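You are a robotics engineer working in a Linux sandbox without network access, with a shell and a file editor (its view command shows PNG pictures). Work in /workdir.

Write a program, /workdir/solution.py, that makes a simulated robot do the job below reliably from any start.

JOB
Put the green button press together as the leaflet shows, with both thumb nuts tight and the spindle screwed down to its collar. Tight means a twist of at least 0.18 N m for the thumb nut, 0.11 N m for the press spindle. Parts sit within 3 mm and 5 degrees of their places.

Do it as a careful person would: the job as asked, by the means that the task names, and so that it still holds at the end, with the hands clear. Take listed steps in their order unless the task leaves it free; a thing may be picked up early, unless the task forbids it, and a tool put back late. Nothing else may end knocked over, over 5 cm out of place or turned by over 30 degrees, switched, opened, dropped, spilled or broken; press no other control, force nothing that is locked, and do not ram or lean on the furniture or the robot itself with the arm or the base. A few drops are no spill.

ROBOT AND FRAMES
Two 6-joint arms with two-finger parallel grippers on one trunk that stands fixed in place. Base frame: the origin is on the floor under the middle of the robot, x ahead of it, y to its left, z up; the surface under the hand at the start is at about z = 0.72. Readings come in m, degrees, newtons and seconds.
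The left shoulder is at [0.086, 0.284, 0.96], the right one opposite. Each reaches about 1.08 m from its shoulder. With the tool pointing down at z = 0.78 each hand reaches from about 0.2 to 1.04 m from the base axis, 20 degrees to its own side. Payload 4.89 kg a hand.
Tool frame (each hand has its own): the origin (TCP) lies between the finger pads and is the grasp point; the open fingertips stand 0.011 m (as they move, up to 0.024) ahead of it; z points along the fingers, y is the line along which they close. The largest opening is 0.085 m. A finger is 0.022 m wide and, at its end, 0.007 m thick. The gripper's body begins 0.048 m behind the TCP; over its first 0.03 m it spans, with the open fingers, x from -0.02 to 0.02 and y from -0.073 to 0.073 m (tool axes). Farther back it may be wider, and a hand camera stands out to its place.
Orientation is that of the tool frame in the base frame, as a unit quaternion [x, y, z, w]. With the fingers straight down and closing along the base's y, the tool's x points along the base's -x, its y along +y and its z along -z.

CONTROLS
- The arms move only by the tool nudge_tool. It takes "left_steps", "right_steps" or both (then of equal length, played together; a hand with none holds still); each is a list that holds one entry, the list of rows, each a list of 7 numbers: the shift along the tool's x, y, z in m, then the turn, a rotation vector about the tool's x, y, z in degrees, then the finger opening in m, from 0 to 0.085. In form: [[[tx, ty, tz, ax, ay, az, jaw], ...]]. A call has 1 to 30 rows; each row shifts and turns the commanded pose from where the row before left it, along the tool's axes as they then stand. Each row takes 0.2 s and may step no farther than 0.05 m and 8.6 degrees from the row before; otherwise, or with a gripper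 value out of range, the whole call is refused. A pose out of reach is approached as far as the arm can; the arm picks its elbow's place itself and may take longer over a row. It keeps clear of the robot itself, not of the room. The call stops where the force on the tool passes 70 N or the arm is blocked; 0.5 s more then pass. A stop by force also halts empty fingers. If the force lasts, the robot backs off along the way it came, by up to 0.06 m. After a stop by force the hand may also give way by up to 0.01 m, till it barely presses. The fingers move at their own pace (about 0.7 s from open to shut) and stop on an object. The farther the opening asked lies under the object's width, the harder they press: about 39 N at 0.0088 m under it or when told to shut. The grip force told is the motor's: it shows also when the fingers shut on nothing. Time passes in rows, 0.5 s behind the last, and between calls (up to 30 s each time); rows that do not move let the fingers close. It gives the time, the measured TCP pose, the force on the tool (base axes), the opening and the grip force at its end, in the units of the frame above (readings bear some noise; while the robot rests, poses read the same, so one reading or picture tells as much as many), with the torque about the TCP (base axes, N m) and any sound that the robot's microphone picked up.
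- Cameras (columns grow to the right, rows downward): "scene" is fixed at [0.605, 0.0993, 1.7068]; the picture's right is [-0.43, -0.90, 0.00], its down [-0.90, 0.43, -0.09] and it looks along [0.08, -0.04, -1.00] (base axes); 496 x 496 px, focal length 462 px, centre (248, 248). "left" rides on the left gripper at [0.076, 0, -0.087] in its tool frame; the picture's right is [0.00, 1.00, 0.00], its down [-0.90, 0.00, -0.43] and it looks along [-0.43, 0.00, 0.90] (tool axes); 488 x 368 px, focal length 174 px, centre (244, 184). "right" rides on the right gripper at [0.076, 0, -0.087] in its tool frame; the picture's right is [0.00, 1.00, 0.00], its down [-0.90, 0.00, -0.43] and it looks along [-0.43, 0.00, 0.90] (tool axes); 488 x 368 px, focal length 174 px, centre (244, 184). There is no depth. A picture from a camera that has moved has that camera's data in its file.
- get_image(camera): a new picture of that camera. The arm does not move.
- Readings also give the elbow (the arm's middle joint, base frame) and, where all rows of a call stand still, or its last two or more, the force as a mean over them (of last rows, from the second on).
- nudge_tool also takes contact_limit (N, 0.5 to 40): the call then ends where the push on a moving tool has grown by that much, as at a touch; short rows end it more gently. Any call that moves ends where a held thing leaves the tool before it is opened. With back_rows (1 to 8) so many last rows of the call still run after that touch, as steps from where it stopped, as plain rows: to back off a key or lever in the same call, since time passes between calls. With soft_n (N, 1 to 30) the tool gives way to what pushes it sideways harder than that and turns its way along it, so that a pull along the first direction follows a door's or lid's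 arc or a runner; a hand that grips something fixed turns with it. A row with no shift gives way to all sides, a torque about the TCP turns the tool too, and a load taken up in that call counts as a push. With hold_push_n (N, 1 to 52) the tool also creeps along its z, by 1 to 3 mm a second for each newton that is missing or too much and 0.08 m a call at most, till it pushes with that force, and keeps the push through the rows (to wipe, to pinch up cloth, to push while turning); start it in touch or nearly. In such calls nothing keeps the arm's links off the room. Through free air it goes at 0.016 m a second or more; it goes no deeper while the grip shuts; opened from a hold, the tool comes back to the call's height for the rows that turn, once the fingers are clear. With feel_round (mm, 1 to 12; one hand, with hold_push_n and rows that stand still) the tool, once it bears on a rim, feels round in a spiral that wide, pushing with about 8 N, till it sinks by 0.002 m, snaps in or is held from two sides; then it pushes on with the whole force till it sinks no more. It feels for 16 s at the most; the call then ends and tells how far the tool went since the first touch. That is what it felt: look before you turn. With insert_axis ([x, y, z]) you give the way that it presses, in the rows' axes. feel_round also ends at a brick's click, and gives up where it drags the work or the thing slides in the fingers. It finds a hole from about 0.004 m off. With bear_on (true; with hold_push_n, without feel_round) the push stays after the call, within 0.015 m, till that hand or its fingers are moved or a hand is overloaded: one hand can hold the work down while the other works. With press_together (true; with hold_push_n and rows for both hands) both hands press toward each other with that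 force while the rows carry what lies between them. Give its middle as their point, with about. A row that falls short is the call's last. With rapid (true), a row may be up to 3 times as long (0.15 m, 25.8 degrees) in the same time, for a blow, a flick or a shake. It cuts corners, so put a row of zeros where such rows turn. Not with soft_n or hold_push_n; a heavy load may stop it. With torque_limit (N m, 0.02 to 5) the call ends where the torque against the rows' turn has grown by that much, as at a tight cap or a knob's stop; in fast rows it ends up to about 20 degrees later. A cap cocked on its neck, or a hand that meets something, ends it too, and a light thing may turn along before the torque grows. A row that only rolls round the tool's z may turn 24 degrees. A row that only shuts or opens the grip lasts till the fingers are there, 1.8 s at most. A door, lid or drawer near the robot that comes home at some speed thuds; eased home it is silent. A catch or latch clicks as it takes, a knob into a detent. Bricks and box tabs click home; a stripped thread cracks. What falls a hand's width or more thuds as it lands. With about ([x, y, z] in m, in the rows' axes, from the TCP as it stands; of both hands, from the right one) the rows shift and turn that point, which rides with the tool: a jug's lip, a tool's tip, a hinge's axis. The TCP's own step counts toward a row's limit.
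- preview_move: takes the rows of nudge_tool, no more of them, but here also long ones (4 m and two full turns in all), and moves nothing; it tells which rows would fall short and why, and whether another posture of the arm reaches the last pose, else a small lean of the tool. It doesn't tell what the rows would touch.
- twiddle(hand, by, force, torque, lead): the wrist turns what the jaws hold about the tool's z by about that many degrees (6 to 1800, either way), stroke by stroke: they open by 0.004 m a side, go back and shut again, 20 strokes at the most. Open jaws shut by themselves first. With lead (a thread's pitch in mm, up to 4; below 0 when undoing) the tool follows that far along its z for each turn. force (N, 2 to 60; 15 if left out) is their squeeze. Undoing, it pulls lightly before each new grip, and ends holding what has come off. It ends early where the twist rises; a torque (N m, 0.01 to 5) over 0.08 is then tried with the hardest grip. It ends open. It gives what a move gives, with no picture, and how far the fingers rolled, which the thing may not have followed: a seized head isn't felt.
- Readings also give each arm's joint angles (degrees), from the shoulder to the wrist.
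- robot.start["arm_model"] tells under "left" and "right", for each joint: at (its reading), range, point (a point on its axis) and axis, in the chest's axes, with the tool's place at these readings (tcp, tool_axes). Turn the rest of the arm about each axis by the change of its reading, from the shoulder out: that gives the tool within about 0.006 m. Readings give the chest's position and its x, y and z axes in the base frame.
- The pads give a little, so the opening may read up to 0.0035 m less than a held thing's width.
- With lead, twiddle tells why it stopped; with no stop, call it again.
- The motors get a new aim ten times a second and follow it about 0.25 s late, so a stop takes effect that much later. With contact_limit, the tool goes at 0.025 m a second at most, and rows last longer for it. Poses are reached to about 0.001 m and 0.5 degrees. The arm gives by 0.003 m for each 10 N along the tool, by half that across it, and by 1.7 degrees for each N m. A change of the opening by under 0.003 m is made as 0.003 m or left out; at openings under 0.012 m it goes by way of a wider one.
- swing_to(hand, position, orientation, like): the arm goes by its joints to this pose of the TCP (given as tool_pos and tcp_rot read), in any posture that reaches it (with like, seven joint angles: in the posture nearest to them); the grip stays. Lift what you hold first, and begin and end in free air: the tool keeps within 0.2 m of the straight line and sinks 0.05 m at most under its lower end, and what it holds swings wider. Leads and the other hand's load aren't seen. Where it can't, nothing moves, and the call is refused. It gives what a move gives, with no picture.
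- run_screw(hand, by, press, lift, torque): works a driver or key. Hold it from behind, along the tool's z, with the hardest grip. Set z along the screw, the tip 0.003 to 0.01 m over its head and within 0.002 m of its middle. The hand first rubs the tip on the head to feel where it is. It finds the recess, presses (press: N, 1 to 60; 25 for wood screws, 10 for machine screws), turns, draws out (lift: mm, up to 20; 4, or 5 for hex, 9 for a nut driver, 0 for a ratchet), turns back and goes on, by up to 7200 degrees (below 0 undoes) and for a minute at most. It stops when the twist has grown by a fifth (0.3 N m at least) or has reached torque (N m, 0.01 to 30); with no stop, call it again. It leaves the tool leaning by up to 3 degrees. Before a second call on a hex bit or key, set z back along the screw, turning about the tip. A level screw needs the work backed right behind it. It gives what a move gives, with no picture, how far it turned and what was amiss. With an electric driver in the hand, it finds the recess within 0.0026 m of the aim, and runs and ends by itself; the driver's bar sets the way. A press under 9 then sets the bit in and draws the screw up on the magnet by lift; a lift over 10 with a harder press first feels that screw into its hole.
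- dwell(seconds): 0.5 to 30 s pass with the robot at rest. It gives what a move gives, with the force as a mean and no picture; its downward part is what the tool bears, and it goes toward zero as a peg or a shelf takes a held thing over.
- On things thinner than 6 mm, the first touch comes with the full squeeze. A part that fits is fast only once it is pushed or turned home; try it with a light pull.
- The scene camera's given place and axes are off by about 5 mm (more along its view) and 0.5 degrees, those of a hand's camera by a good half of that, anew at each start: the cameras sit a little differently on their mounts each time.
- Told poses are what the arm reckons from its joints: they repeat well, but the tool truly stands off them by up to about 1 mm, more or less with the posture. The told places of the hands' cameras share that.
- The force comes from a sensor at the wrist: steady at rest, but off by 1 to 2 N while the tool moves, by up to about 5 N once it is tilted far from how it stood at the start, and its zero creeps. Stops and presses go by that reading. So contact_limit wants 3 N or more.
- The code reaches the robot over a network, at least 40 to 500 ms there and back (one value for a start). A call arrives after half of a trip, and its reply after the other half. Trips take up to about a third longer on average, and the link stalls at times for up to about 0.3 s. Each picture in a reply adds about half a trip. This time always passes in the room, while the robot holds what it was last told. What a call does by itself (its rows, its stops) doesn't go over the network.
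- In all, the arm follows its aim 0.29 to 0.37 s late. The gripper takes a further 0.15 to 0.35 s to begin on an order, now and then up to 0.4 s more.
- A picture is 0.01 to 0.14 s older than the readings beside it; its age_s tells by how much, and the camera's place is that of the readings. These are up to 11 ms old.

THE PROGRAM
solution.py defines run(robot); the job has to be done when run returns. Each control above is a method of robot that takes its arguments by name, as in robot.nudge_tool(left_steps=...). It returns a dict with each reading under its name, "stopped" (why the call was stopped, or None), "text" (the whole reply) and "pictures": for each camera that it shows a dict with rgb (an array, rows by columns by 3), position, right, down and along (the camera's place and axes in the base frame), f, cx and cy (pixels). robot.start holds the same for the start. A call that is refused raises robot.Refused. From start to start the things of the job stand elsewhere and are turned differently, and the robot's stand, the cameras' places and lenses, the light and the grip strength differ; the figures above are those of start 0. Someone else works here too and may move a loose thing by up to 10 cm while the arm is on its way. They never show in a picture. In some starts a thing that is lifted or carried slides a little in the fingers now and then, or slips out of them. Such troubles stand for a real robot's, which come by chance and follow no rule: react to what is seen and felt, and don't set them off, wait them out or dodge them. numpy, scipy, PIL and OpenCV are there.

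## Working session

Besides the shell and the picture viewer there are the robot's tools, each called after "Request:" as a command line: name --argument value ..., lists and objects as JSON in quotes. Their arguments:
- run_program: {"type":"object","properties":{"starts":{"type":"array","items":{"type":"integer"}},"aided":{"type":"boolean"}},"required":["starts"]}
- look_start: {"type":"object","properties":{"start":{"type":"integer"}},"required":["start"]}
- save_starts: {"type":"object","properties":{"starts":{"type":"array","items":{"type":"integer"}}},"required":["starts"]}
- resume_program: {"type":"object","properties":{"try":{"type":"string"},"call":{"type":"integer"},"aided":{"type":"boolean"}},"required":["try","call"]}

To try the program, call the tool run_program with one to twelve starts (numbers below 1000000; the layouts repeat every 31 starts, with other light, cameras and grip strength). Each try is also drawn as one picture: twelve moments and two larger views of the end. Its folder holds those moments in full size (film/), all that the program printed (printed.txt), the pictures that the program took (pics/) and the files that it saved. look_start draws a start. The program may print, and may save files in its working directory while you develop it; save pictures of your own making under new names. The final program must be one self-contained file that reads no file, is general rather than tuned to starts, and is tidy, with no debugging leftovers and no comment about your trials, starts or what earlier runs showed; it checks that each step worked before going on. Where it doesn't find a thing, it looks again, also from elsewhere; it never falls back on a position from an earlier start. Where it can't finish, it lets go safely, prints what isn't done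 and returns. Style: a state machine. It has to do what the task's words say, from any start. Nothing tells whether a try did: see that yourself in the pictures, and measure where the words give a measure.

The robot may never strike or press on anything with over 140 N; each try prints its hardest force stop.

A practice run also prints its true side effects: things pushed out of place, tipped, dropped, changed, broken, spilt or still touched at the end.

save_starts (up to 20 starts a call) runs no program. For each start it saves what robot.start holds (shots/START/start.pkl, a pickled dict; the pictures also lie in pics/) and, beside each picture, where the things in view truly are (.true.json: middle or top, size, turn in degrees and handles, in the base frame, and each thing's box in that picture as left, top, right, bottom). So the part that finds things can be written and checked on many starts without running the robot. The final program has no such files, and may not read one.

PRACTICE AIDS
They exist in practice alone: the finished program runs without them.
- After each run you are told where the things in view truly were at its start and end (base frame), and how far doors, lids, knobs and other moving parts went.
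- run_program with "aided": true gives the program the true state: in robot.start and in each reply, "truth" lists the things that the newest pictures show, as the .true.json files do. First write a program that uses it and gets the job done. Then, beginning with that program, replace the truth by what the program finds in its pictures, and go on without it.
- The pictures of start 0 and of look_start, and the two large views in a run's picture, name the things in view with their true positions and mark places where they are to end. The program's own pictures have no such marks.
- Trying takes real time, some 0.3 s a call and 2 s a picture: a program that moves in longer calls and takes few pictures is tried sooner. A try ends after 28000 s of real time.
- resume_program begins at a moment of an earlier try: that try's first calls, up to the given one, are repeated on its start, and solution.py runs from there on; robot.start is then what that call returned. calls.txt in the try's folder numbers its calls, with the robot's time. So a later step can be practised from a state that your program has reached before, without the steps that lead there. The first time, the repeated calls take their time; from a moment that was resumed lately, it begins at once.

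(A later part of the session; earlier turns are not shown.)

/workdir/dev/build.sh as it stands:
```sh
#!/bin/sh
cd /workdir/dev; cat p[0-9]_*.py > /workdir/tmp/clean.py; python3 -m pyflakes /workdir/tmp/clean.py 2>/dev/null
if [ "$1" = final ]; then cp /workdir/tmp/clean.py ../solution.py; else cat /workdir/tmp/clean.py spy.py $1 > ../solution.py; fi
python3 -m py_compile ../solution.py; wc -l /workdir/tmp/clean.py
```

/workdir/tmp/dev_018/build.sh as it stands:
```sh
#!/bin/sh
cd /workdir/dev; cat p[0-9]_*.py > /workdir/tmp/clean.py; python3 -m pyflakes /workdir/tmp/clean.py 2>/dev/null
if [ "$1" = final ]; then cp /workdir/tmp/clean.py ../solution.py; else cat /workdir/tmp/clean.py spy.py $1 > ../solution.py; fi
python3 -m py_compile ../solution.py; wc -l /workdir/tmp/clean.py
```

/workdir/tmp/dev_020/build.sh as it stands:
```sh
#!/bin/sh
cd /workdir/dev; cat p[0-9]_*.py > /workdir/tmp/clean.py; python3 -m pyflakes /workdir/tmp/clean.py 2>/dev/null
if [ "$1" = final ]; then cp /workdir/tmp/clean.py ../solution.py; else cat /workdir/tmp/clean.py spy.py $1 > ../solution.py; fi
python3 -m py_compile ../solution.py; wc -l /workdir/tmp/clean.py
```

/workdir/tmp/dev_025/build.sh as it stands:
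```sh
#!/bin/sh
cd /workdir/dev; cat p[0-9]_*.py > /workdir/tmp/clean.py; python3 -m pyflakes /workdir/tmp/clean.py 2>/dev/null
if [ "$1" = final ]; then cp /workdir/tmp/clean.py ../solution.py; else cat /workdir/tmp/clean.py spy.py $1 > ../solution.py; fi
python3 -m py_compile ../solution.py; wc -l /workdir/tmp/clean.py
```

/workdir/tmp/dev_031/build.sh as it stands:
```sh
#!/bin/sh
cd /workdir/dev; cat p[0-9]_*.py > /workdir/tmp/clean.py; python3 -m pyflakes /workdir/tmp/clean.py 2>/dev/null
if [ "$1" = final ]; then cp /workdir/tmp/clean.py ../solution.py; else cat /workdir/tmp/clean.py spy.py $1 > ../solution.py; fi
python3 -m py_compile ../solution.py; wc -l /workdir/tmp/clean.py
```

Request:
resume_program --try "038_start403" --call 512 --aided true

```text
start 403: the program ran to its end; ended at 1412 s after 113 calls; force stops 0; side effects: none; picture: runs/040_start403/film.png
truly, at the start (base frame, m): lower die middle [0.739, -0.137, 0.737], turned 42.0 degrees; die ring middle [0.644, 0.135, 0.731], turned -59.0 degrees; die spring middle [0.683, 0.302, 0.746], turned 93.0 degrees; die spring middle [0.646, 0.219, 0.746], turned -175.0 degrees; ram plate middle [0.794, 0.283, 0.726], turned -91.0 degrees; upper die middle [0.616, 0.052, 0.737], turned -95.0 degrees; press bridge middle [0.917, 0.165, 0.73], turned 114.0 degrees; thumb nut middle [0.897, -0.154, 0.727], turned 64.0 degrees; thumb nut middle [0.615, -0.137, 0.727], turned 125.0 degrees; press spindle middle [0.707, 0.03, 0.736], turned -30.0 degrees; large flower button middle [0.705, -0.319, 0.724], turned 106.0 degrees; large flower button middle [0.789, -0.321, 0.724], turned -125.0 degrees; brooch back middle [0.69, -0.44, 0.735], turned -95.0 degrees; large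 flower button middle [0.876, -0.32, 0.724], turned 4.0 degrees; spindle block middle [0.875, -0.055, 0.74], turned -90.0 degrees; brooch back middle [0.69, -0.505, 0.735], turned 4.0 degrees
truly, at the end (base frame, m): lower die middle [0.785, 0.075, 0.749], turned 59.0 degrees; die ring middle [0.785, 0.076, 0.767], turned -81.0 degrees; die spring middle [0.785, 0.015, 0.768], turned 74.0 degrees; die spring middle [0.786, 0.135, 0.768], turned 126.0 degrees; ram plate middle [0.786, 0.075, 0.8], turned 90.0 degrees; upper die middle [0.786, 0.076, 0.799], turned -114.0 degrees; press bridge middle [0.785, 0.075, 0.842], turned 90.0 degrees; thumb nut middle [0.785, 0.135, 0.855], turned -148.0 degrees; thumb nut middle [0.785, 0.015, 0.855], turned -92.0 degrees; press spindle middle [0.785, 0.075, 0.856], turned -85.0 degrees; brooch back middle [0.69, -0.44, 0.735], turned -95.0 degrees; brooch back middle [0.69, -0.505, 0.735], turned 4.0 degrees; large flower button middle [0.705, -0.319, 0.724], turned 106.0 degrees
thumb nut -109.0 grip 22.1 undone:twist 1:0.24 1:0.21 2:0.21 2:0.20 2:0.20 2:0.17 3:0.15 3:0.13 3:0.10 3:0.11 3:0.05 3:0.03 3:0.12 3:0.21 5:0.22 7:0.11 9:0.10 11:0.13 13:0.11 15:0.11 17:0.09
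thumb nut -166.0 grip 21.6 undone:twist 1:0.29 3:0.24 5:0.20 7:0.13 9:0.11 11:0.12 14:0.08 15:0.09 18:0.09
press spindle -103.0 grip 21.8 undone:twist 2:0.19 4:0.20 5:0.20 8:0.18 10:0.19 12:0.16 13:0.14 16:0.14 18:0.11
The press is put together.
```

Request:
resume_program --try "038_start416" --call 546 --aided true

```text
start 416: the program ran to its end; ended at 1466 s after 103 calls; force stops 0; side effects: none; picture: runs/041_start416/film.png
truly, at the start (base frame, m): lower die middle [0.694, 0.098, 0.737], turned -151.0 degrees; die ring middle [0.762, -0.179, 0.731], turned 33.0 degrees; die spring middle [0.815, -0.138, 0.746], turned 81.0 degrees; die spring middle [0.552, 0.112, 0.746], turned -92.0 degrees; ram plate middle [0.782, 0.222, 0.726], turned 81.0 degrees; upper die middle [0.974, -0.154, 0.737], turned 42.0 degrees; press bridge middle [0.605, -0.013, 0.73], turned 150.0 degrees; thumb nut middle [0.974, -0.049, 0.727], turned 29.0 degrees; thumb nut middle [0.747, -0.069, 0.727], turned -3.0 degrees; press spindle middle [0.856, -0.224, 0.736], turned 176.0 degrees; press base middle [0.856, 0.043, 0.788], turned -45.0 degrees; press leaflet middle [1.061, 0.242, 0.853], turned -46.0 degrees
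truly, at the end (base frame, m): lower die middle [0.856, 0.042, 0.749], turned -151.0 degrees; die ring middle [0.856, 0.043, 0.767], turned 17.0 degrees; die spring middle [0.813, 0.086, 0.768], turned 97.0 degrees; die spring middle [0.898, 0.0, 0.768], turned -98.0 degrees; ram plate middle [0.855, 0.043, 0.8], turned -45.0 degrees; upper die middle [0.855, 0.044, 0.799], turned 29.0 degrees; press bridge middle [0.855, 0.043, 0.842], turned -45.0 degrees; thumb nut middle [0.897, 0.0, 0.855], turned 144.0 degrees; thumb nut middle [0.813, 0.085, 0.855], turned 146.0 degrees; press spindle middle [0.855, 0.043, 0.856], turned -131.0 degrees
thumb nut 129.0 grip 24.0 undone:twist 1:0.30 3:0.25 5:0.22 6:0.19 8:0.16 10:0.14 13:0.07 14:0.10 17:0.08
thumb nut 126.0 grip 23.5 undone:twist 2:0.28 4:0.23 5:0.24 8:0.16 10:0.16 12:0.15 14:0.14 16:0.13 18:0.13
press spindle -149.0 grip 23.8 undone:twist 2:0.22 4:0.20 6:0.17 8:0.15 10:0.15 12:0.12 14:0.10 16:0.09 18:0.08
The press is put together.
```

Request:
resume_program --try "038_start405" --call 384 --aided true

```text
start 405: the program ran to its end; ended at 971 s after 100 calls; force stops 0; side effects: none; picture: runs/042_start405/film.png
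truly, at the start (base frame, m): lower die middle [0.642, -0.076, 0.737], turned 123.0 degrees; die ring middle [0.746, -0.269, 0.731], turned 100.0 degrees; die spring middle [0.832, -0.129, 0.746], turned 54.0 degrees; die spring middle [0.648, 0.013, 0.746], turned 146.0 degrees; ram plate middle [0.714, 0.131, 0.726], turned -106.0 degrees; upper die middle [0.584, -0.228, 0.737], turned 112.0 degrees; press bridge middle [0.798, 0.15, 0.73], turned 94.0 degrees; thumb nut middle [0.847, -0.352, 0.727], turned 97.0 degrees; thumb nut middle [0.835, -0.065, 0.727], turned -148.0 degrees; press spindle middle [0.477, -0.248, 0.736], turned -78.0 degrees; large flower button middle [0.655, -0.469, 0.724], turned 106.0 degrees; large flower button middle [0.739, -0.471, 0.724], turned -125.0 degrees; spindle block middle [0.825, -0.205, 0.74], turned -90.0 degrees; large flower button middle [0.826, -0.47, 0.724], turned 4.0 degrees; brooch back middle [0.64, -0.59, 0.735], turned -95.0 degrees; press base middle [0.735, -0.075, 0.788], turned -90.0 degrees
truly, at the end (base frame, m): lower die middle [0.735, -0.075, 0.749], turned 141.0 degrees; die ring middle [0.735, -0.074, 0.767], turned 137.0 degrees; die spring middle [0.735, -0.015, 0.768], turned 42.0 degrees; die spring middle [0.735, -0.135, 0.768], turned 126.0 degrees; ram plate middle [0.734, -0.075, 0.8], turned -90.0 degrees; upper die middle [0.734, -0.074, 0.799], turned 145.0 degrees; press bridge middle [0.734, -0.076, 0.842], turned 90.0 degrees; thumb nut middle [0.735, -0.015, 0.855], turned -106.0 degrees; thumb nut middle [0.735, -0.135, 0.855], turned -58.0 degrees; press spindle middle [0.734, -0.076, 0.856], turned -133.0 degrees; large flower button middle [0.655, -0.469, 0.724], turned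 106.0 degrees; brooch back middle [0.64, -0.655, 0.735], turned 4.0 degrees; large flower button middle [0.739, -0.471, 0.724], turned -125.0 degrees
thumb nut -75.0 grip 24.0 undone:twist 1:0.28 3:0.26 5:0.19 7:0.16 9:0.16 11:0.13 13:0.08 15:0.08 17:0.08
thumb nut -123.0 grip 23.3 undone:twist 1:0.27 1:0.34 3:0.29 5:0.24 7:0.21 9:0.17 11:0.15 13:0.13 15:0.09 17:0.11
press spindle -151.0 grip 24.0 undone:twist 1:0.21 3:0.21 6:0.20 8:0.20 10:0.17 12:0.16 14:0.14 16:0.12 18:0.11
The press is put together.
```

```bash
cd /workdir; dev/build.sh final; cmp solution.py tmp/final_038.py && echo same
```

```text
1656 /workdir/tmp/clean.py
same
```

Request:
run_program --starts '[407,413,417,418,420,423,426,427,429,431]'

```text
start 407: the program ran to its end; ended at 1163 s after 410 calls; force stops 0; side effects: none; picture: runs/043_start407/film.png
truly, at the start (base frame, m): lower die middle [0.779, -0.252, 0.737], turned -32.0 degrees; die ring middle [0.697, 0.1, 0.731], turned -15.0 degrees; die spring middle [0.699, 0.021, 0.746], turned -33.0 degrees; die spring middle [0.872, 0.062, 0.746], turned 149.0 degrees; ram plate middle [0.842, 0.225, 0.726], turned 118.0 degrees; upper die middle [0.75, 0.173, 0.737], turned -69.0 degrees; press bridge middle [0.558, 0.186, 0.73], turned -28.0 degrees; thumb nut middle [0.916, -0.213, 0.727], turned 154.0 degrees; thumb nut middle [0.796, -0.136, 0.727], turned 63.0 degrees; press spindle middle [0.651, -0.123, 0.736], turned 39.0 degrees; large flower button middle [0.705, -0.369, 0.724], turned 106.0 degrees; large flower button middle [0.789, -0.371, 0.724], turned -125.0 degrees; brooch back middle [0.69, -0.49, 0.735], turned -95.0 degrees; brooch back middle [0.69, -0.555, 0.735], turned 4.0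 degrees; press base middle [0.785, 0.025, 0.788], turned -90.0 degrees; large flower button middle [0.876, -0.37, 0.724], turned 4.0 degrees
truly, at the end (base frame, m): lower die middle [0.785, 0.024, 0.749], turned 1.0 degrees; die ring middle [0.785, 0.024, 0.767], turned -58.0 degrees; die spring middle [0.784, 0.085, 0.768], turned -28.0 degrees; die spring middle [0.785, -0.036, 0.768], turned 171.0 degrees; ram plate middle [0.785, 0.024, 0.8], turned 90.0 degrees; upper die middle [0.784, 0.024, 0.799], turned -84.0 degrees; press bridge middle [0.785, 0.024, 0.842], turned -90.0 degrees; thumb nut middle [0.785, 0.085, 0.855], turned -67.0 degrees; thumb nut middle [0.785, -0.035, 0.855], turned 180.0 degrees; press spindle middle [0.785, 0.024, 0.856], turned -59.0 degrees; brooch back middle [0.69, -0.49, 0.735], turned -95.0 degrees; brooch back middle [0.69, -0.555, 0.735], turned 4.0 degrees; large flower button middle [0.705, -0.369, 0.724], turned 106.0 degrees
Setback: the jaws missed the die ring.
The press is put together.

start 413: the program ran to its end; ended at 973 s after 392 calls; force stops 0; side effects: none; picture: runs/043_start413/film.png
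truly, at the start (base frame, m): lower die middle [0.759, -0.185, 0.737], turned -2.0 degrees; die ring middle [0.743, 0.0, 0.731], turned -1.0 degrees; die spring middle [0.751, 0.215, 0.746], turned -40.0 degrees; die spring middle [0.682, 0.309, 0.746], turned 177.0 degrees; ram plate middle [0.901, 0.282, 0.726], turned 150.0 degrees; upper die middle [0.717, -0.128, 0.737], turned 38.0 degrees; press bridge middle [0.627, 0.193, 0.73], turned -100.0 degrees; thumb nut middle [0.687, 0.036, 0.727], turned 114.0 degrees; thumb nut middle [0.823, -0.116, 0.727], turned -58.0 degrees; press spindle middle [0.941, -0.215, 0.736], turned -20.0 degrees; large flower button middle [0.755, -0.319, 0.724], turned 106.0 degrees; brooch back middle [0.74, -0.44, 0.735], turned -95.0 degrees; large flower button middle [0.839, -0.321, 0.724], turned -125.0 degrees; brooch back middle [0.74, -0.505, 0.735], turned 4.0 degrees; large flower button middle [0.926, -0.32, 0.724], turned 4.0 degrees; brooch jig middle [0.827, -0.505, 0.728], turned -90.0 degrees
truly, at the end (base frame, m): lower die middle [0.835, 0.075, 0.749], turned 34.0 degrees; die ring middle [0.836, 0.074, 0.767], turned -22.0 degrees; die spring middle [0.835, 0.015, 0.768], turned -66.0 degrees; die spring middle [0.835, 0.135, 0.768], turned 163.0 degrees; ram plate middle [0.835, 0.074, 0.8], turned 90.0 degrees; upper die middle [0.835, 0.074, 0.799], turned 35.0 degrees; press bridge middle [0.834, 0.075, 0.842], turned 90.0 degrees; thumb nut middle [0.835, 0.015, 0.855], turned -129.0 degrees; thumb nut middle [0.835, 0.135, 0.855], turned 78.0 degrees; press spindle middle [0.834, 0.075, 0.856], turned -91.0 degrees; brooch back middle [0.74, -0.44, 0.735], turned -95.0 degrees; brooch back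 middle [0.74, -0.505, 0.735], turned 4.0 degrees
The press is put together.

start 417: the program ran to its end; ended at 919 s after 395 calls; force stops 0; side effects: none; picture: runs/043_start417/film.png
truly, at the start (base frame, m): lower die middle [0.877, -0.01, 0.737], turned 18.0 degrees; die ring middle [0.95, -0.279, 0.731], turned 156.0 degrees; die spring middle [0.652, 0.018, 0.746], turned -57.0 degrees; die spring middle [0.585, 0.243, 0.746], turned -98.0 degrees; ram plate middle [0.66, 0.14, 0.726], turned -109.0 degrees; upper die middle [0.71, -0.34, 0.737], turned 48.0 degrees; press bridge middle [0.788, 0.182, 0.73], turned 50.0 degrees; thumb nut middle [0.675, -0.046, 0.727], turned 41.0 degrees; thumb nut middle [0.901, -0.081, 0.727], turned -165.0 degrees; press spindle middle [0.754, -0.188, 0.736], turned -90.0 degrees; press base middle [0.785, -0.025, 0.788], turned -90.0 degrees; spindle block middle [0.875, -0.155, 0.74], turned -90.0 degrees; large flower button middle [0.705, -0.419, 0.724], turned 106.0 degrees
truly, at the end (base frame, m): lower die middle [0.785, -0.026, 0.749], turned 52.0 degrees; die ring middle [0.786, -0.026, 0.767], turned -168.0 degrees; die spring middle [0.785, 0.035, 0.768], turned -44.0 degrees; die spring middle [0.785, -0.086, 0.768], turned -131.0 degrees; ram plate middle [0.786, -0.026, 0.8], turned -90.0 degrees; upper die middle [0.786, -0.026, 0.799], turned 75.0 degrees; press bridge middle [0.785, -0.026, 0.842], turned -90.0 degrees; thumb nut middle [0.785, 0.034, 0.855], turned 168.0 degrees; thumb nut middle [0.785, -0.086, 0.855], turned -61.0 degrees; press spindle middle [0.785, -0.026, 0.856], turned -132.0 degrees; brooch back middle [0.69, -0.54, 0.735], turned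 -95.0 degrees; large flower button middle [0.705, -0.419, 0.724], turned 106.0 degrees; brooch back middle [0.69, -0.605, 0.735], turned 4.0 degrees
The press is put together.

start 418: the program ran to its end; ended at 1124 s after 439 calls; force stops 0; side effects: none; picture: runs/043_start418/film.png
truly, at the start (base frame, m): lower die middle [0.753, -0.252, 0.737], turned -38.0 degrees; die ring middle [0.61, -0.322, 0.731], turned 44.0 degrees; die spring middle [0.612, 0.026, 0.746], turned 3.0 degrees; die spring middle [0.494, -0.167, 0.746], turned 127.0 degrees; ram plate middle [0.708, 0.12, 0.726], turned -52.0 degrees; upper die middle [0.936, -0.187, 0.737], turned 113.0 degrees; press bridge middle [0.544, 0.089, 0.73], turned 33.0 degrees; thumb nut middle [0.629, -0.25, 0.727], turned 70.0 degrees; thumb nut middle [1.029, -0.125, 0.727], turned 55.0 degrees; press spindle middle [0.896, -0.26, 0.736], turned 24.0 degrees; press base middle [0.714, -0.099, 0.788], turned -45.0 degrees; press leaflet middle [0.911, 0.122, 0.853], turned -44.0 degrees
truly, at the end (base frame, m): lower die middle [0.714, -0.099, 0.749], turned -27.0 degrees; die ring middle [0.714, -0.099, 0.767], turned 54.0 degrees; die spring middle [0.757, -0.141, 0.768], turned -5.0 degrees; die spring middle [0.672, -0.056, 0.768], turned 127.0 degrees; ram plate middle [0.715, -0.098, 0.8], turned -45.0 degrees; upper die middle [0.715, -0.098, 0.799], turned 131.0 degrees; press bridge middle [0.715, -0.098, 0.842], turned -45.0 degrees; thumb nut middle [0.757, -0.141, 0.855], turned -162.0 degrees; thumb nut middle [0.672, -0.056, 0.855], turned 179.0 degrees; press spindle middle [0.715, -0.098, 0.856], turned -46.0 degrees
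Setback: the lower die slipped out of the fingers.
Setback: the jaws missed the die ring.
The press is put together.

start 420: the program ran to its end; ended at 1367 s after 527 calls; force stops 0; side effects: none; picture: runs/043_start420/film.png
truly, at the start (base frame, m): lower die middle [0.796, -0.19, 0.737], turned 105.0 degrees; die ring middle [0.863, -0.308, 0.731], turned 20.0 degrees; die spring middle [0.599, -0.097, 0.746], turned -139.0 degrees; die spring middle [0.604, 0.086, 0.746], turned 98.0 degrees; ram plate middle [0.697, 0.132, 0.726], turned -94.0 degrees; upper die middle [0.683, -0.087, 0.737], turned 46.0 degrees; press bridge middle [0.929, 0.168, 0.73], turned -91.0 degrees; thumb nut middle [0.782, 0.173, 0.727], turned -134.0 degrees; thumb nut middle [0.873, 0.021, 0.727], turned 77.0 degrees; press spindle middle [0.948, -0.167, 0.736], turned 29.0 degrees; large flower button middle [0.705, -0.419, 0.724], turned 106.0 degrees; press base middle [0.785, -0.025, 0.788], turned -90.0 degrees
truly, at the end (base frame, m): lower die middle [0.785, -0.026, 0.749], turned 119.0 degrees; die ring middle [0.785, -0.026, 0.767], turned 53.0 degrees; die spring middle [0.786, 0.034, 0.768], turned -132.0 degrees; die spring middle [0.785, -0.086, 0.768], turned 90.0 degrees; ram plate middle [0.786, -0.026, 0.8], turned -90.0 degrees; upper die middle [0.786, -0.026, 0.799], turned 61.0 degrees; press bridge middle [0.785, -0.025, 0.842], turned -90.0 degrees; thumb nut middle [0.785, 0.035, 0.855], turned -19.0 degrees; thumb nut middle [0.785, -0.085, 0.855], turned -145.0 degrees; press spindle middle [0.785, -0.025, 0.856], turned -78.0 degrees; brooch back middle [0.69, -0.54, 0.735], turned -95.0 degrees; large flower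 button middle [0.705, -0.419, 0.724], turned 106.0 degrees; brooch back middle [0.69, -0.605, 0.735], turned 4.0 degrees
Setback: the upper die slipped out of the fingers.
Setback: the press bridge slipped out of the fingers.
Setback: the press bridge slipped out of the fingers.
Setback: the press bridge is missing.
The press is put together.

start 423: the program ran to its end; ended at 1122 s after 423 calls; force stops 0; side effects: none; picture: runs/043_start423/film.png
truly, at the start (base frame, m): lower die middle [0.897, -0.038, 0.737], turned -94.0 degrees; die ring middle [0.661, -0.144, 0.731], turned 163.0 degrees; die spring middle [0.668, 0.17, 0.746], turned -41.0 degrees; die spring middle [0.634, 0.301, 0.746], turned 145.0 degrees; ram plate middle [0.76, 0.214, 0.726], turned -83.0 degrees; upper die middle [0.77, -0.197, 0.737], turned -28.0 degrees; press bridge middle [0.896, 0.229, 0.73], turned -64.0 degrees; thumb nut middle [1.036, -0.218, 0.727], turned -134.0 degrees; thumb nut middle [0.719, -0.256, 0.727], turned 168.0 degrees; press spindle middle [0.901, 0.062, 0.736], turned 50.0 degrees; large flower button middle [0.705, -0.369, 0.724], turned 106.0 degrees; large flower button middle [0.789, -0.371, 0.724], turned -125.0 degrees; spindle block middle [0.875, -0.105, 0.74], turned -90.0 degrees; press base middle [0.785, 0.025, 0.788], turned -90.0 degrees; brooch back middle [0.69, -0.49, 0.735], turned -95.0 degrees; large flower button middle [0.876, -0.37, 0.724], turned 4.0 degrees
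truly, at the end (base frame, m): lower die middle [0.785, 0.024, 0.749], turned -91.0 degrees; die ring middle [0.785, 0.024, 0.767], turned -179.0 degrees; die spring middle [0.786, -0.036, 0.768], turned -42.0 degrees; die spring middle [0.786, 0.084, 0.768], turned 128.0 degrees; ram plate middle [0.786, 0.024, 0.8], turned -90.0 degrees; upper die middle [0.786, 0.024, 0.799], turned -12.0 degrees; press bridge middle [0.786, 0.024, 0.842], turned -90.0 degrees; thumb nut middle [0.785, 0.084, 0.855], turned -1.0 degrees; thumb nut middle [0.785, -0.036, 0.855], turned -62.0 degrees; press spindle middle [0.786, 0.024, 0.856], turned -135.0 degrees; brooch back middle [0.69, -0.49, 0.735], turned -95.0 degrees; brooch back middle [0.69, -0.555, 0.735], turned 4.0 degrees; large flower button middle [0.705, -0.369, 0.724], turned 106.0 degrees
Setback: the jaws missed the ram plate.
The press is put together.

start 426: the program ran to its end; ended at 1094 s after 408 calls; force stops 0; side effects: none; picture: runs/043_start426/film.png
truly, at the start (base frame, m): lower die middle [0.707, -0.178, 0.737], turned -160.0 degrees; die ring middle [1.011, -0.192, 0.731], turned -154.0 degrees; die spring middle [0.778, 0.354, 0.746], turned 102.0 degrees; die spring middle [0.747, 0.177, 0.746], turned -77.0 degrees; ram plate middle [0.967, 0.125, 0.726], turned 73.0 degrees; upper die middle [0.599, 0.07, 0.737], turned 158.0 degrees; press bridge middle [0.926, 0.328, 0.73], turned -85.0 degrees; thumb nut middle [0.735, 0.069, 0.727], turned 80.0 degrees; thumb nut middle [0.714, -0.082, 0.727], turned 80.0 degrees; press spindle middle [0.916, -0.077, 0.736], turned -58.0 degrees; large flower button middle [0.755, -0.269, 0.724], turned 106.0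 degrees; brooch back middle [0.74, -0.39, 0.735], turned -95.0 degrees; large flower button middle [0.839, -0.271, 0.724], turned -125.0 degrees; brooch back middle [0.74, -0.455, 0.735], turned 4.0 degrees; large flower button middle [0.926, -0.27, 0.724], turned 4.0 degrees; brooch jig middle [0.827, -0.455, 0.728], turned -90.0 degrees
truly, at the end (base frame, m): lower die middle [0.835, 0.125, 0.749], turned -161.0 degrees; die ring middle [0.836, 0.125, 0.767], turned -167.0 degrees; die spring middle [0.835, 0.185, 0.768], turned 99.0 degrees; die spring middle [0.835, 0.065, 0.768], turned -79.0 degrees; ram plate middle [0.835, 0.124, 0.8], turned 90.0 degrees; upper die middle [0.836, 0.125, 0.799], turned 138.0 degrees; press bridge middle [0.836, 0.124, 0.842], turned -90.0 degrees; thumb nut middle [0.835, 0.065, 0.855], turned -165.0 degrees; thumb nut middle [0.835, 0.185, 0.855], turned -145.0 degrees; press spindle middle [0.836, 0.124, 0.856], turned 14.0 degrees; brooch back middle [0.74, -0.455, 0.735], turned 4.0 degrees; brooch back middle [0.74, -0.39, 0.735], turned -95.0 degrees; brooch back middle [0.74, -0.52, 0.735], turned 103.0 degrees
Setback: the ram plate slipped out of the fingers.
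The press is put together.

start 427: the program ran to its end; ended at 1232 s after 457 calls; force stops 0; side effects: none; picture: runs/043_start427/film.png
truly, at the start (base frame, m): lower die middle [0.934, 0.005, 0.737], turned -173.0 degrees; die ring middle [0.936, -0.283, 0.731], turned 10.0 degrees; die spring middle [0.871, 0.303, 0.746], turned -75.0 degrees; die spring middle [0.899, 0.111, 0.746], turned -96.0 degrees; ram plate middle [0.733, 0.248, 0.726], turned 86.0 degrees; upper die middle [0.77, -0.113, 0.737], turned 52.0 degrees; press bridge middle [0.661, 0.068, 0.73], turned -68.0 degrees; thumb nut middle [0.885, 0.058, 0.727], turned -12.0 degrees; thumb nut middle [0.693, -0.114, 0.727], turned -151.0 degrees; press spindle middle [0.844, -0.219, 0.736], turned -101.0 degrees; large flower button middle [0.705, -0.369, 0.724], turned 106.0 degrees; spindle block middle [0.875, -0.105, 0.74], turned -90.0 degrees; large flower button middle [0.789, -0.371, 0.724], turned -125.0 degrees; press base middle [0.785, 0.025, 0.788], turned -90.0 degrees; large flower button middle [0.876, -0.37, 0.724], turned 4.0 degrees; brooch back middle [0.69, -0.49, 0.735], turned -95.0 degrees
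truly, at the end (base frame, m): lower die middle [0.785, 0.024, 0.749], turned -179.0 degrees; die ring middle [0.785, 0.024, 0.767], turned 46.0 degrees; die spring middle [0.785, 0.085, 0.768], turned -90.0 degrees; die spring middle [0.785, -0.035, 0.768], turned -99.0 degrees; ram plate middle [0.786, 0.024, 0.8], turned 90.0 degrees; upper die middle [0.786, 0.024, 0.799], turned 55.0 degrees; press bridge middle [0.786, 0.025, 0.842], turned -90.0 degrees; thumb nut middle [0.785, -0.036, 0.855], turned 121.0 degrees; thumb nut middle [0.786, 0.084, 0.855], turned -25.0 degrees; press spindle middle [0.786, 0.025, 0.856], turned -156.0 degrees; brooch back middle [0.69, -0.49, 0.735], turned -95.0 degrees; brooch back middle [0.69, -0.555, 0.735], turned 4.0 degrees; large flower button middle [0.705, -0.369, 0.724], turned 106.0 degrees; brooch back middle [0.69, -0.62, 0.735], turned 103.0 degrees
Setback: the jaws missed the lower die.
Setback: the press bridge slipped out of the fingers.
Setback: the press spindle slipped out of the fingers.
The press is put together.

start 429: the program ran to its end; ended at 1073 s after 453 calls; force stops 0; side effects: none; picture: runs/043_start429/film.png
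truly, at the start (base frame, m): lower die middle [0.679, -0.072, 0.737], turned 117.0 degrees; die ring middle [0.908, -0.086, 0.731], turned -154.0 degrees; die spring middle [0.466, 0.104, 0.746], turned -66.0 degrees; die spring middle [0.68, -0.002, 0.746], turned 40.0 degrees; ram plate middle [0.603, 0.11, 0.726], turned -113.0 degrees; upper die middle [1.032, -0.007, 0.737], turned -154.0 degrees; press bridge middle [0.825, 0.147, 0.73], turned -54.0 degrees; thumb nut middle [0.993, -0.125, 0.727], turned -23.0 degrees; thumb nut middle [0.865, -0.254, 0.727], turned 25.0 degrees; press spindle middle [0.786, -0.18, 0.736], turned 90.0 degrees; press leaflet middle [0.979, 0.249, 0.853], turned -45.0 degrees; press base middle [0.785, 0.042, 0.788], turned -45.0 degrees
truly, at the end (base frame, m): lower die middle [0.785, 0.042, 0.749], turned 84.0 degrees; die ring middle [0.785, 0.042, 0.767], turned -159.0 degrees; die spring middle [0.743, 0.085, 0.768], turned -57.0 degrees; die spring middle [0.827, -0.001, 0.768], turned 54.0 degrees; ram plate middle [0.785, 0.042, 0.8], turned 135.0 degrees; upper die middle [0.785, 0.043, 0.799], turned -126.0 degrees; press bridge middle [0.785, 0.042, 0.842], turned -45.0 degrees; thumb nut middle [0.827, 0.0, 0.855], turned 97.0 degrees; thumb nut middle [0.742, 0.085, 0.855], turned 169.0 degrees; press spindle middle [0.785, 0.042, 0.856], turned -46.0 degrees
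Setback: the jaws missed the ram plate.
Setback: the press bridge slipped out of the fingers.
The press is put together.

start 431: the program ran to its end; ended at 1444 s after 586 calls; force stops 0; side effects: none; picture: runs/043_start431/film.png
truly, at the start (base frame, m): lower die middle [0.79, -0.247, 0.737], turned 41.0 degrees; die ring middle [1.032, -0.01, 0.731], turned 46.0 degrees; die spring middle [0.749, 0.032, 0.746], turned 44.0 degrees; die spring middle [0.737, 0.088, 0.746], turned 97.0 degrees; ram plate middle [0.825, 0.029, 0.726], turned -73.0 degrees; upper die middle [0.925, -0.153, 0.737], turned -16.0 degrees; press bridge middle [0.846, 0.266, 0.73], turned -152.0 degrees; thumb nut middle [0.821, -0.165, 0.727], turned -169.0 degrees; thumb nut middle [0.866, -0.103, 0.727], turned 89.0 degrees; press spindle middle [0.689, -0.097, 0.736], turned 137.0 degrees
truly, at the end (base frame, m): lower die middle [0.935, 0.024, 0.749], turned 26.0 degrees; die ring middle [0.935, 0.024, 0.767], turned 5.0 degrees; die spring middle [0.935, 0.084, 0.768], turned 61.0 degrees; die spring middle [0.935, -0.036, 0.768], turned 96.0 degrees; ram plate middle [0.934, 0.024, 0.8], turned -90.0 degrees; upper die middle [0.934, 0.023, 0.799], turned -28.0 degrees; press bridge middle [0.934, 0.023, 0.842], turned 90.0 degrees; thumb nut middle [0.935, -0.036, 0.855], turned -49.0 degrees; thumb nut middle [0.935, 0.084, 0.855], turned -134.0 degrees; press spindle middle [0.934, 0.023, 0.856], turned -164.0 degrees
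Setback: the jaws missed the thumb nut.
Setback: the thumb nut slipped out of the fingers.
The press is put together.
```

```bash
cd /workdir; cmp solution.py tmp/final_038.py && cmp solution.py runs/043_start431/solution.py && echo "final file = tested file"; grep -c "open(\|pickle\|truth" solution.py; cat runs/038_*/printed.txt runs/043_*/printed.txt | sed 's/the [a-z ]* slipped/X slipped/; s/missed the .*/missed X/' | sort | uniq -c; grep -l slipped runs/038_*/printed.txt runs/043_*/printed.txt | wc -l
```

```text
final file = tested file
0
     21 Setback: X slipped out of the fingers.
      1 Setback: something is in the way of the ram plate.
      7 Setback: the jaws missed X
      1 Setback: the lower die is not where it was.
      1 Setback: the press bridge is missing.
     22 The press is put together.
12
```

View /workdir/runs/043_start431/film.png

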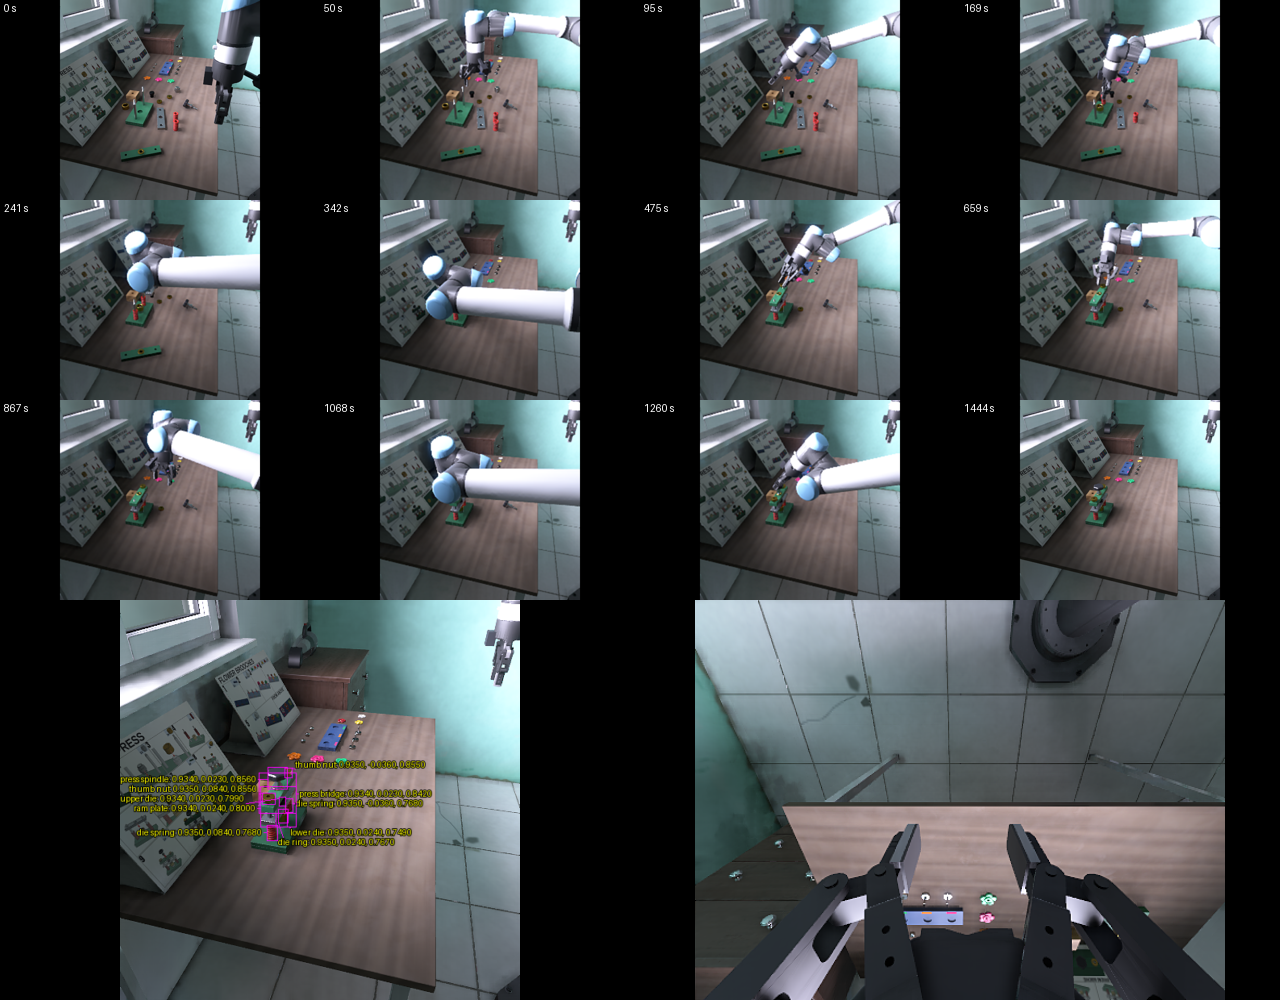

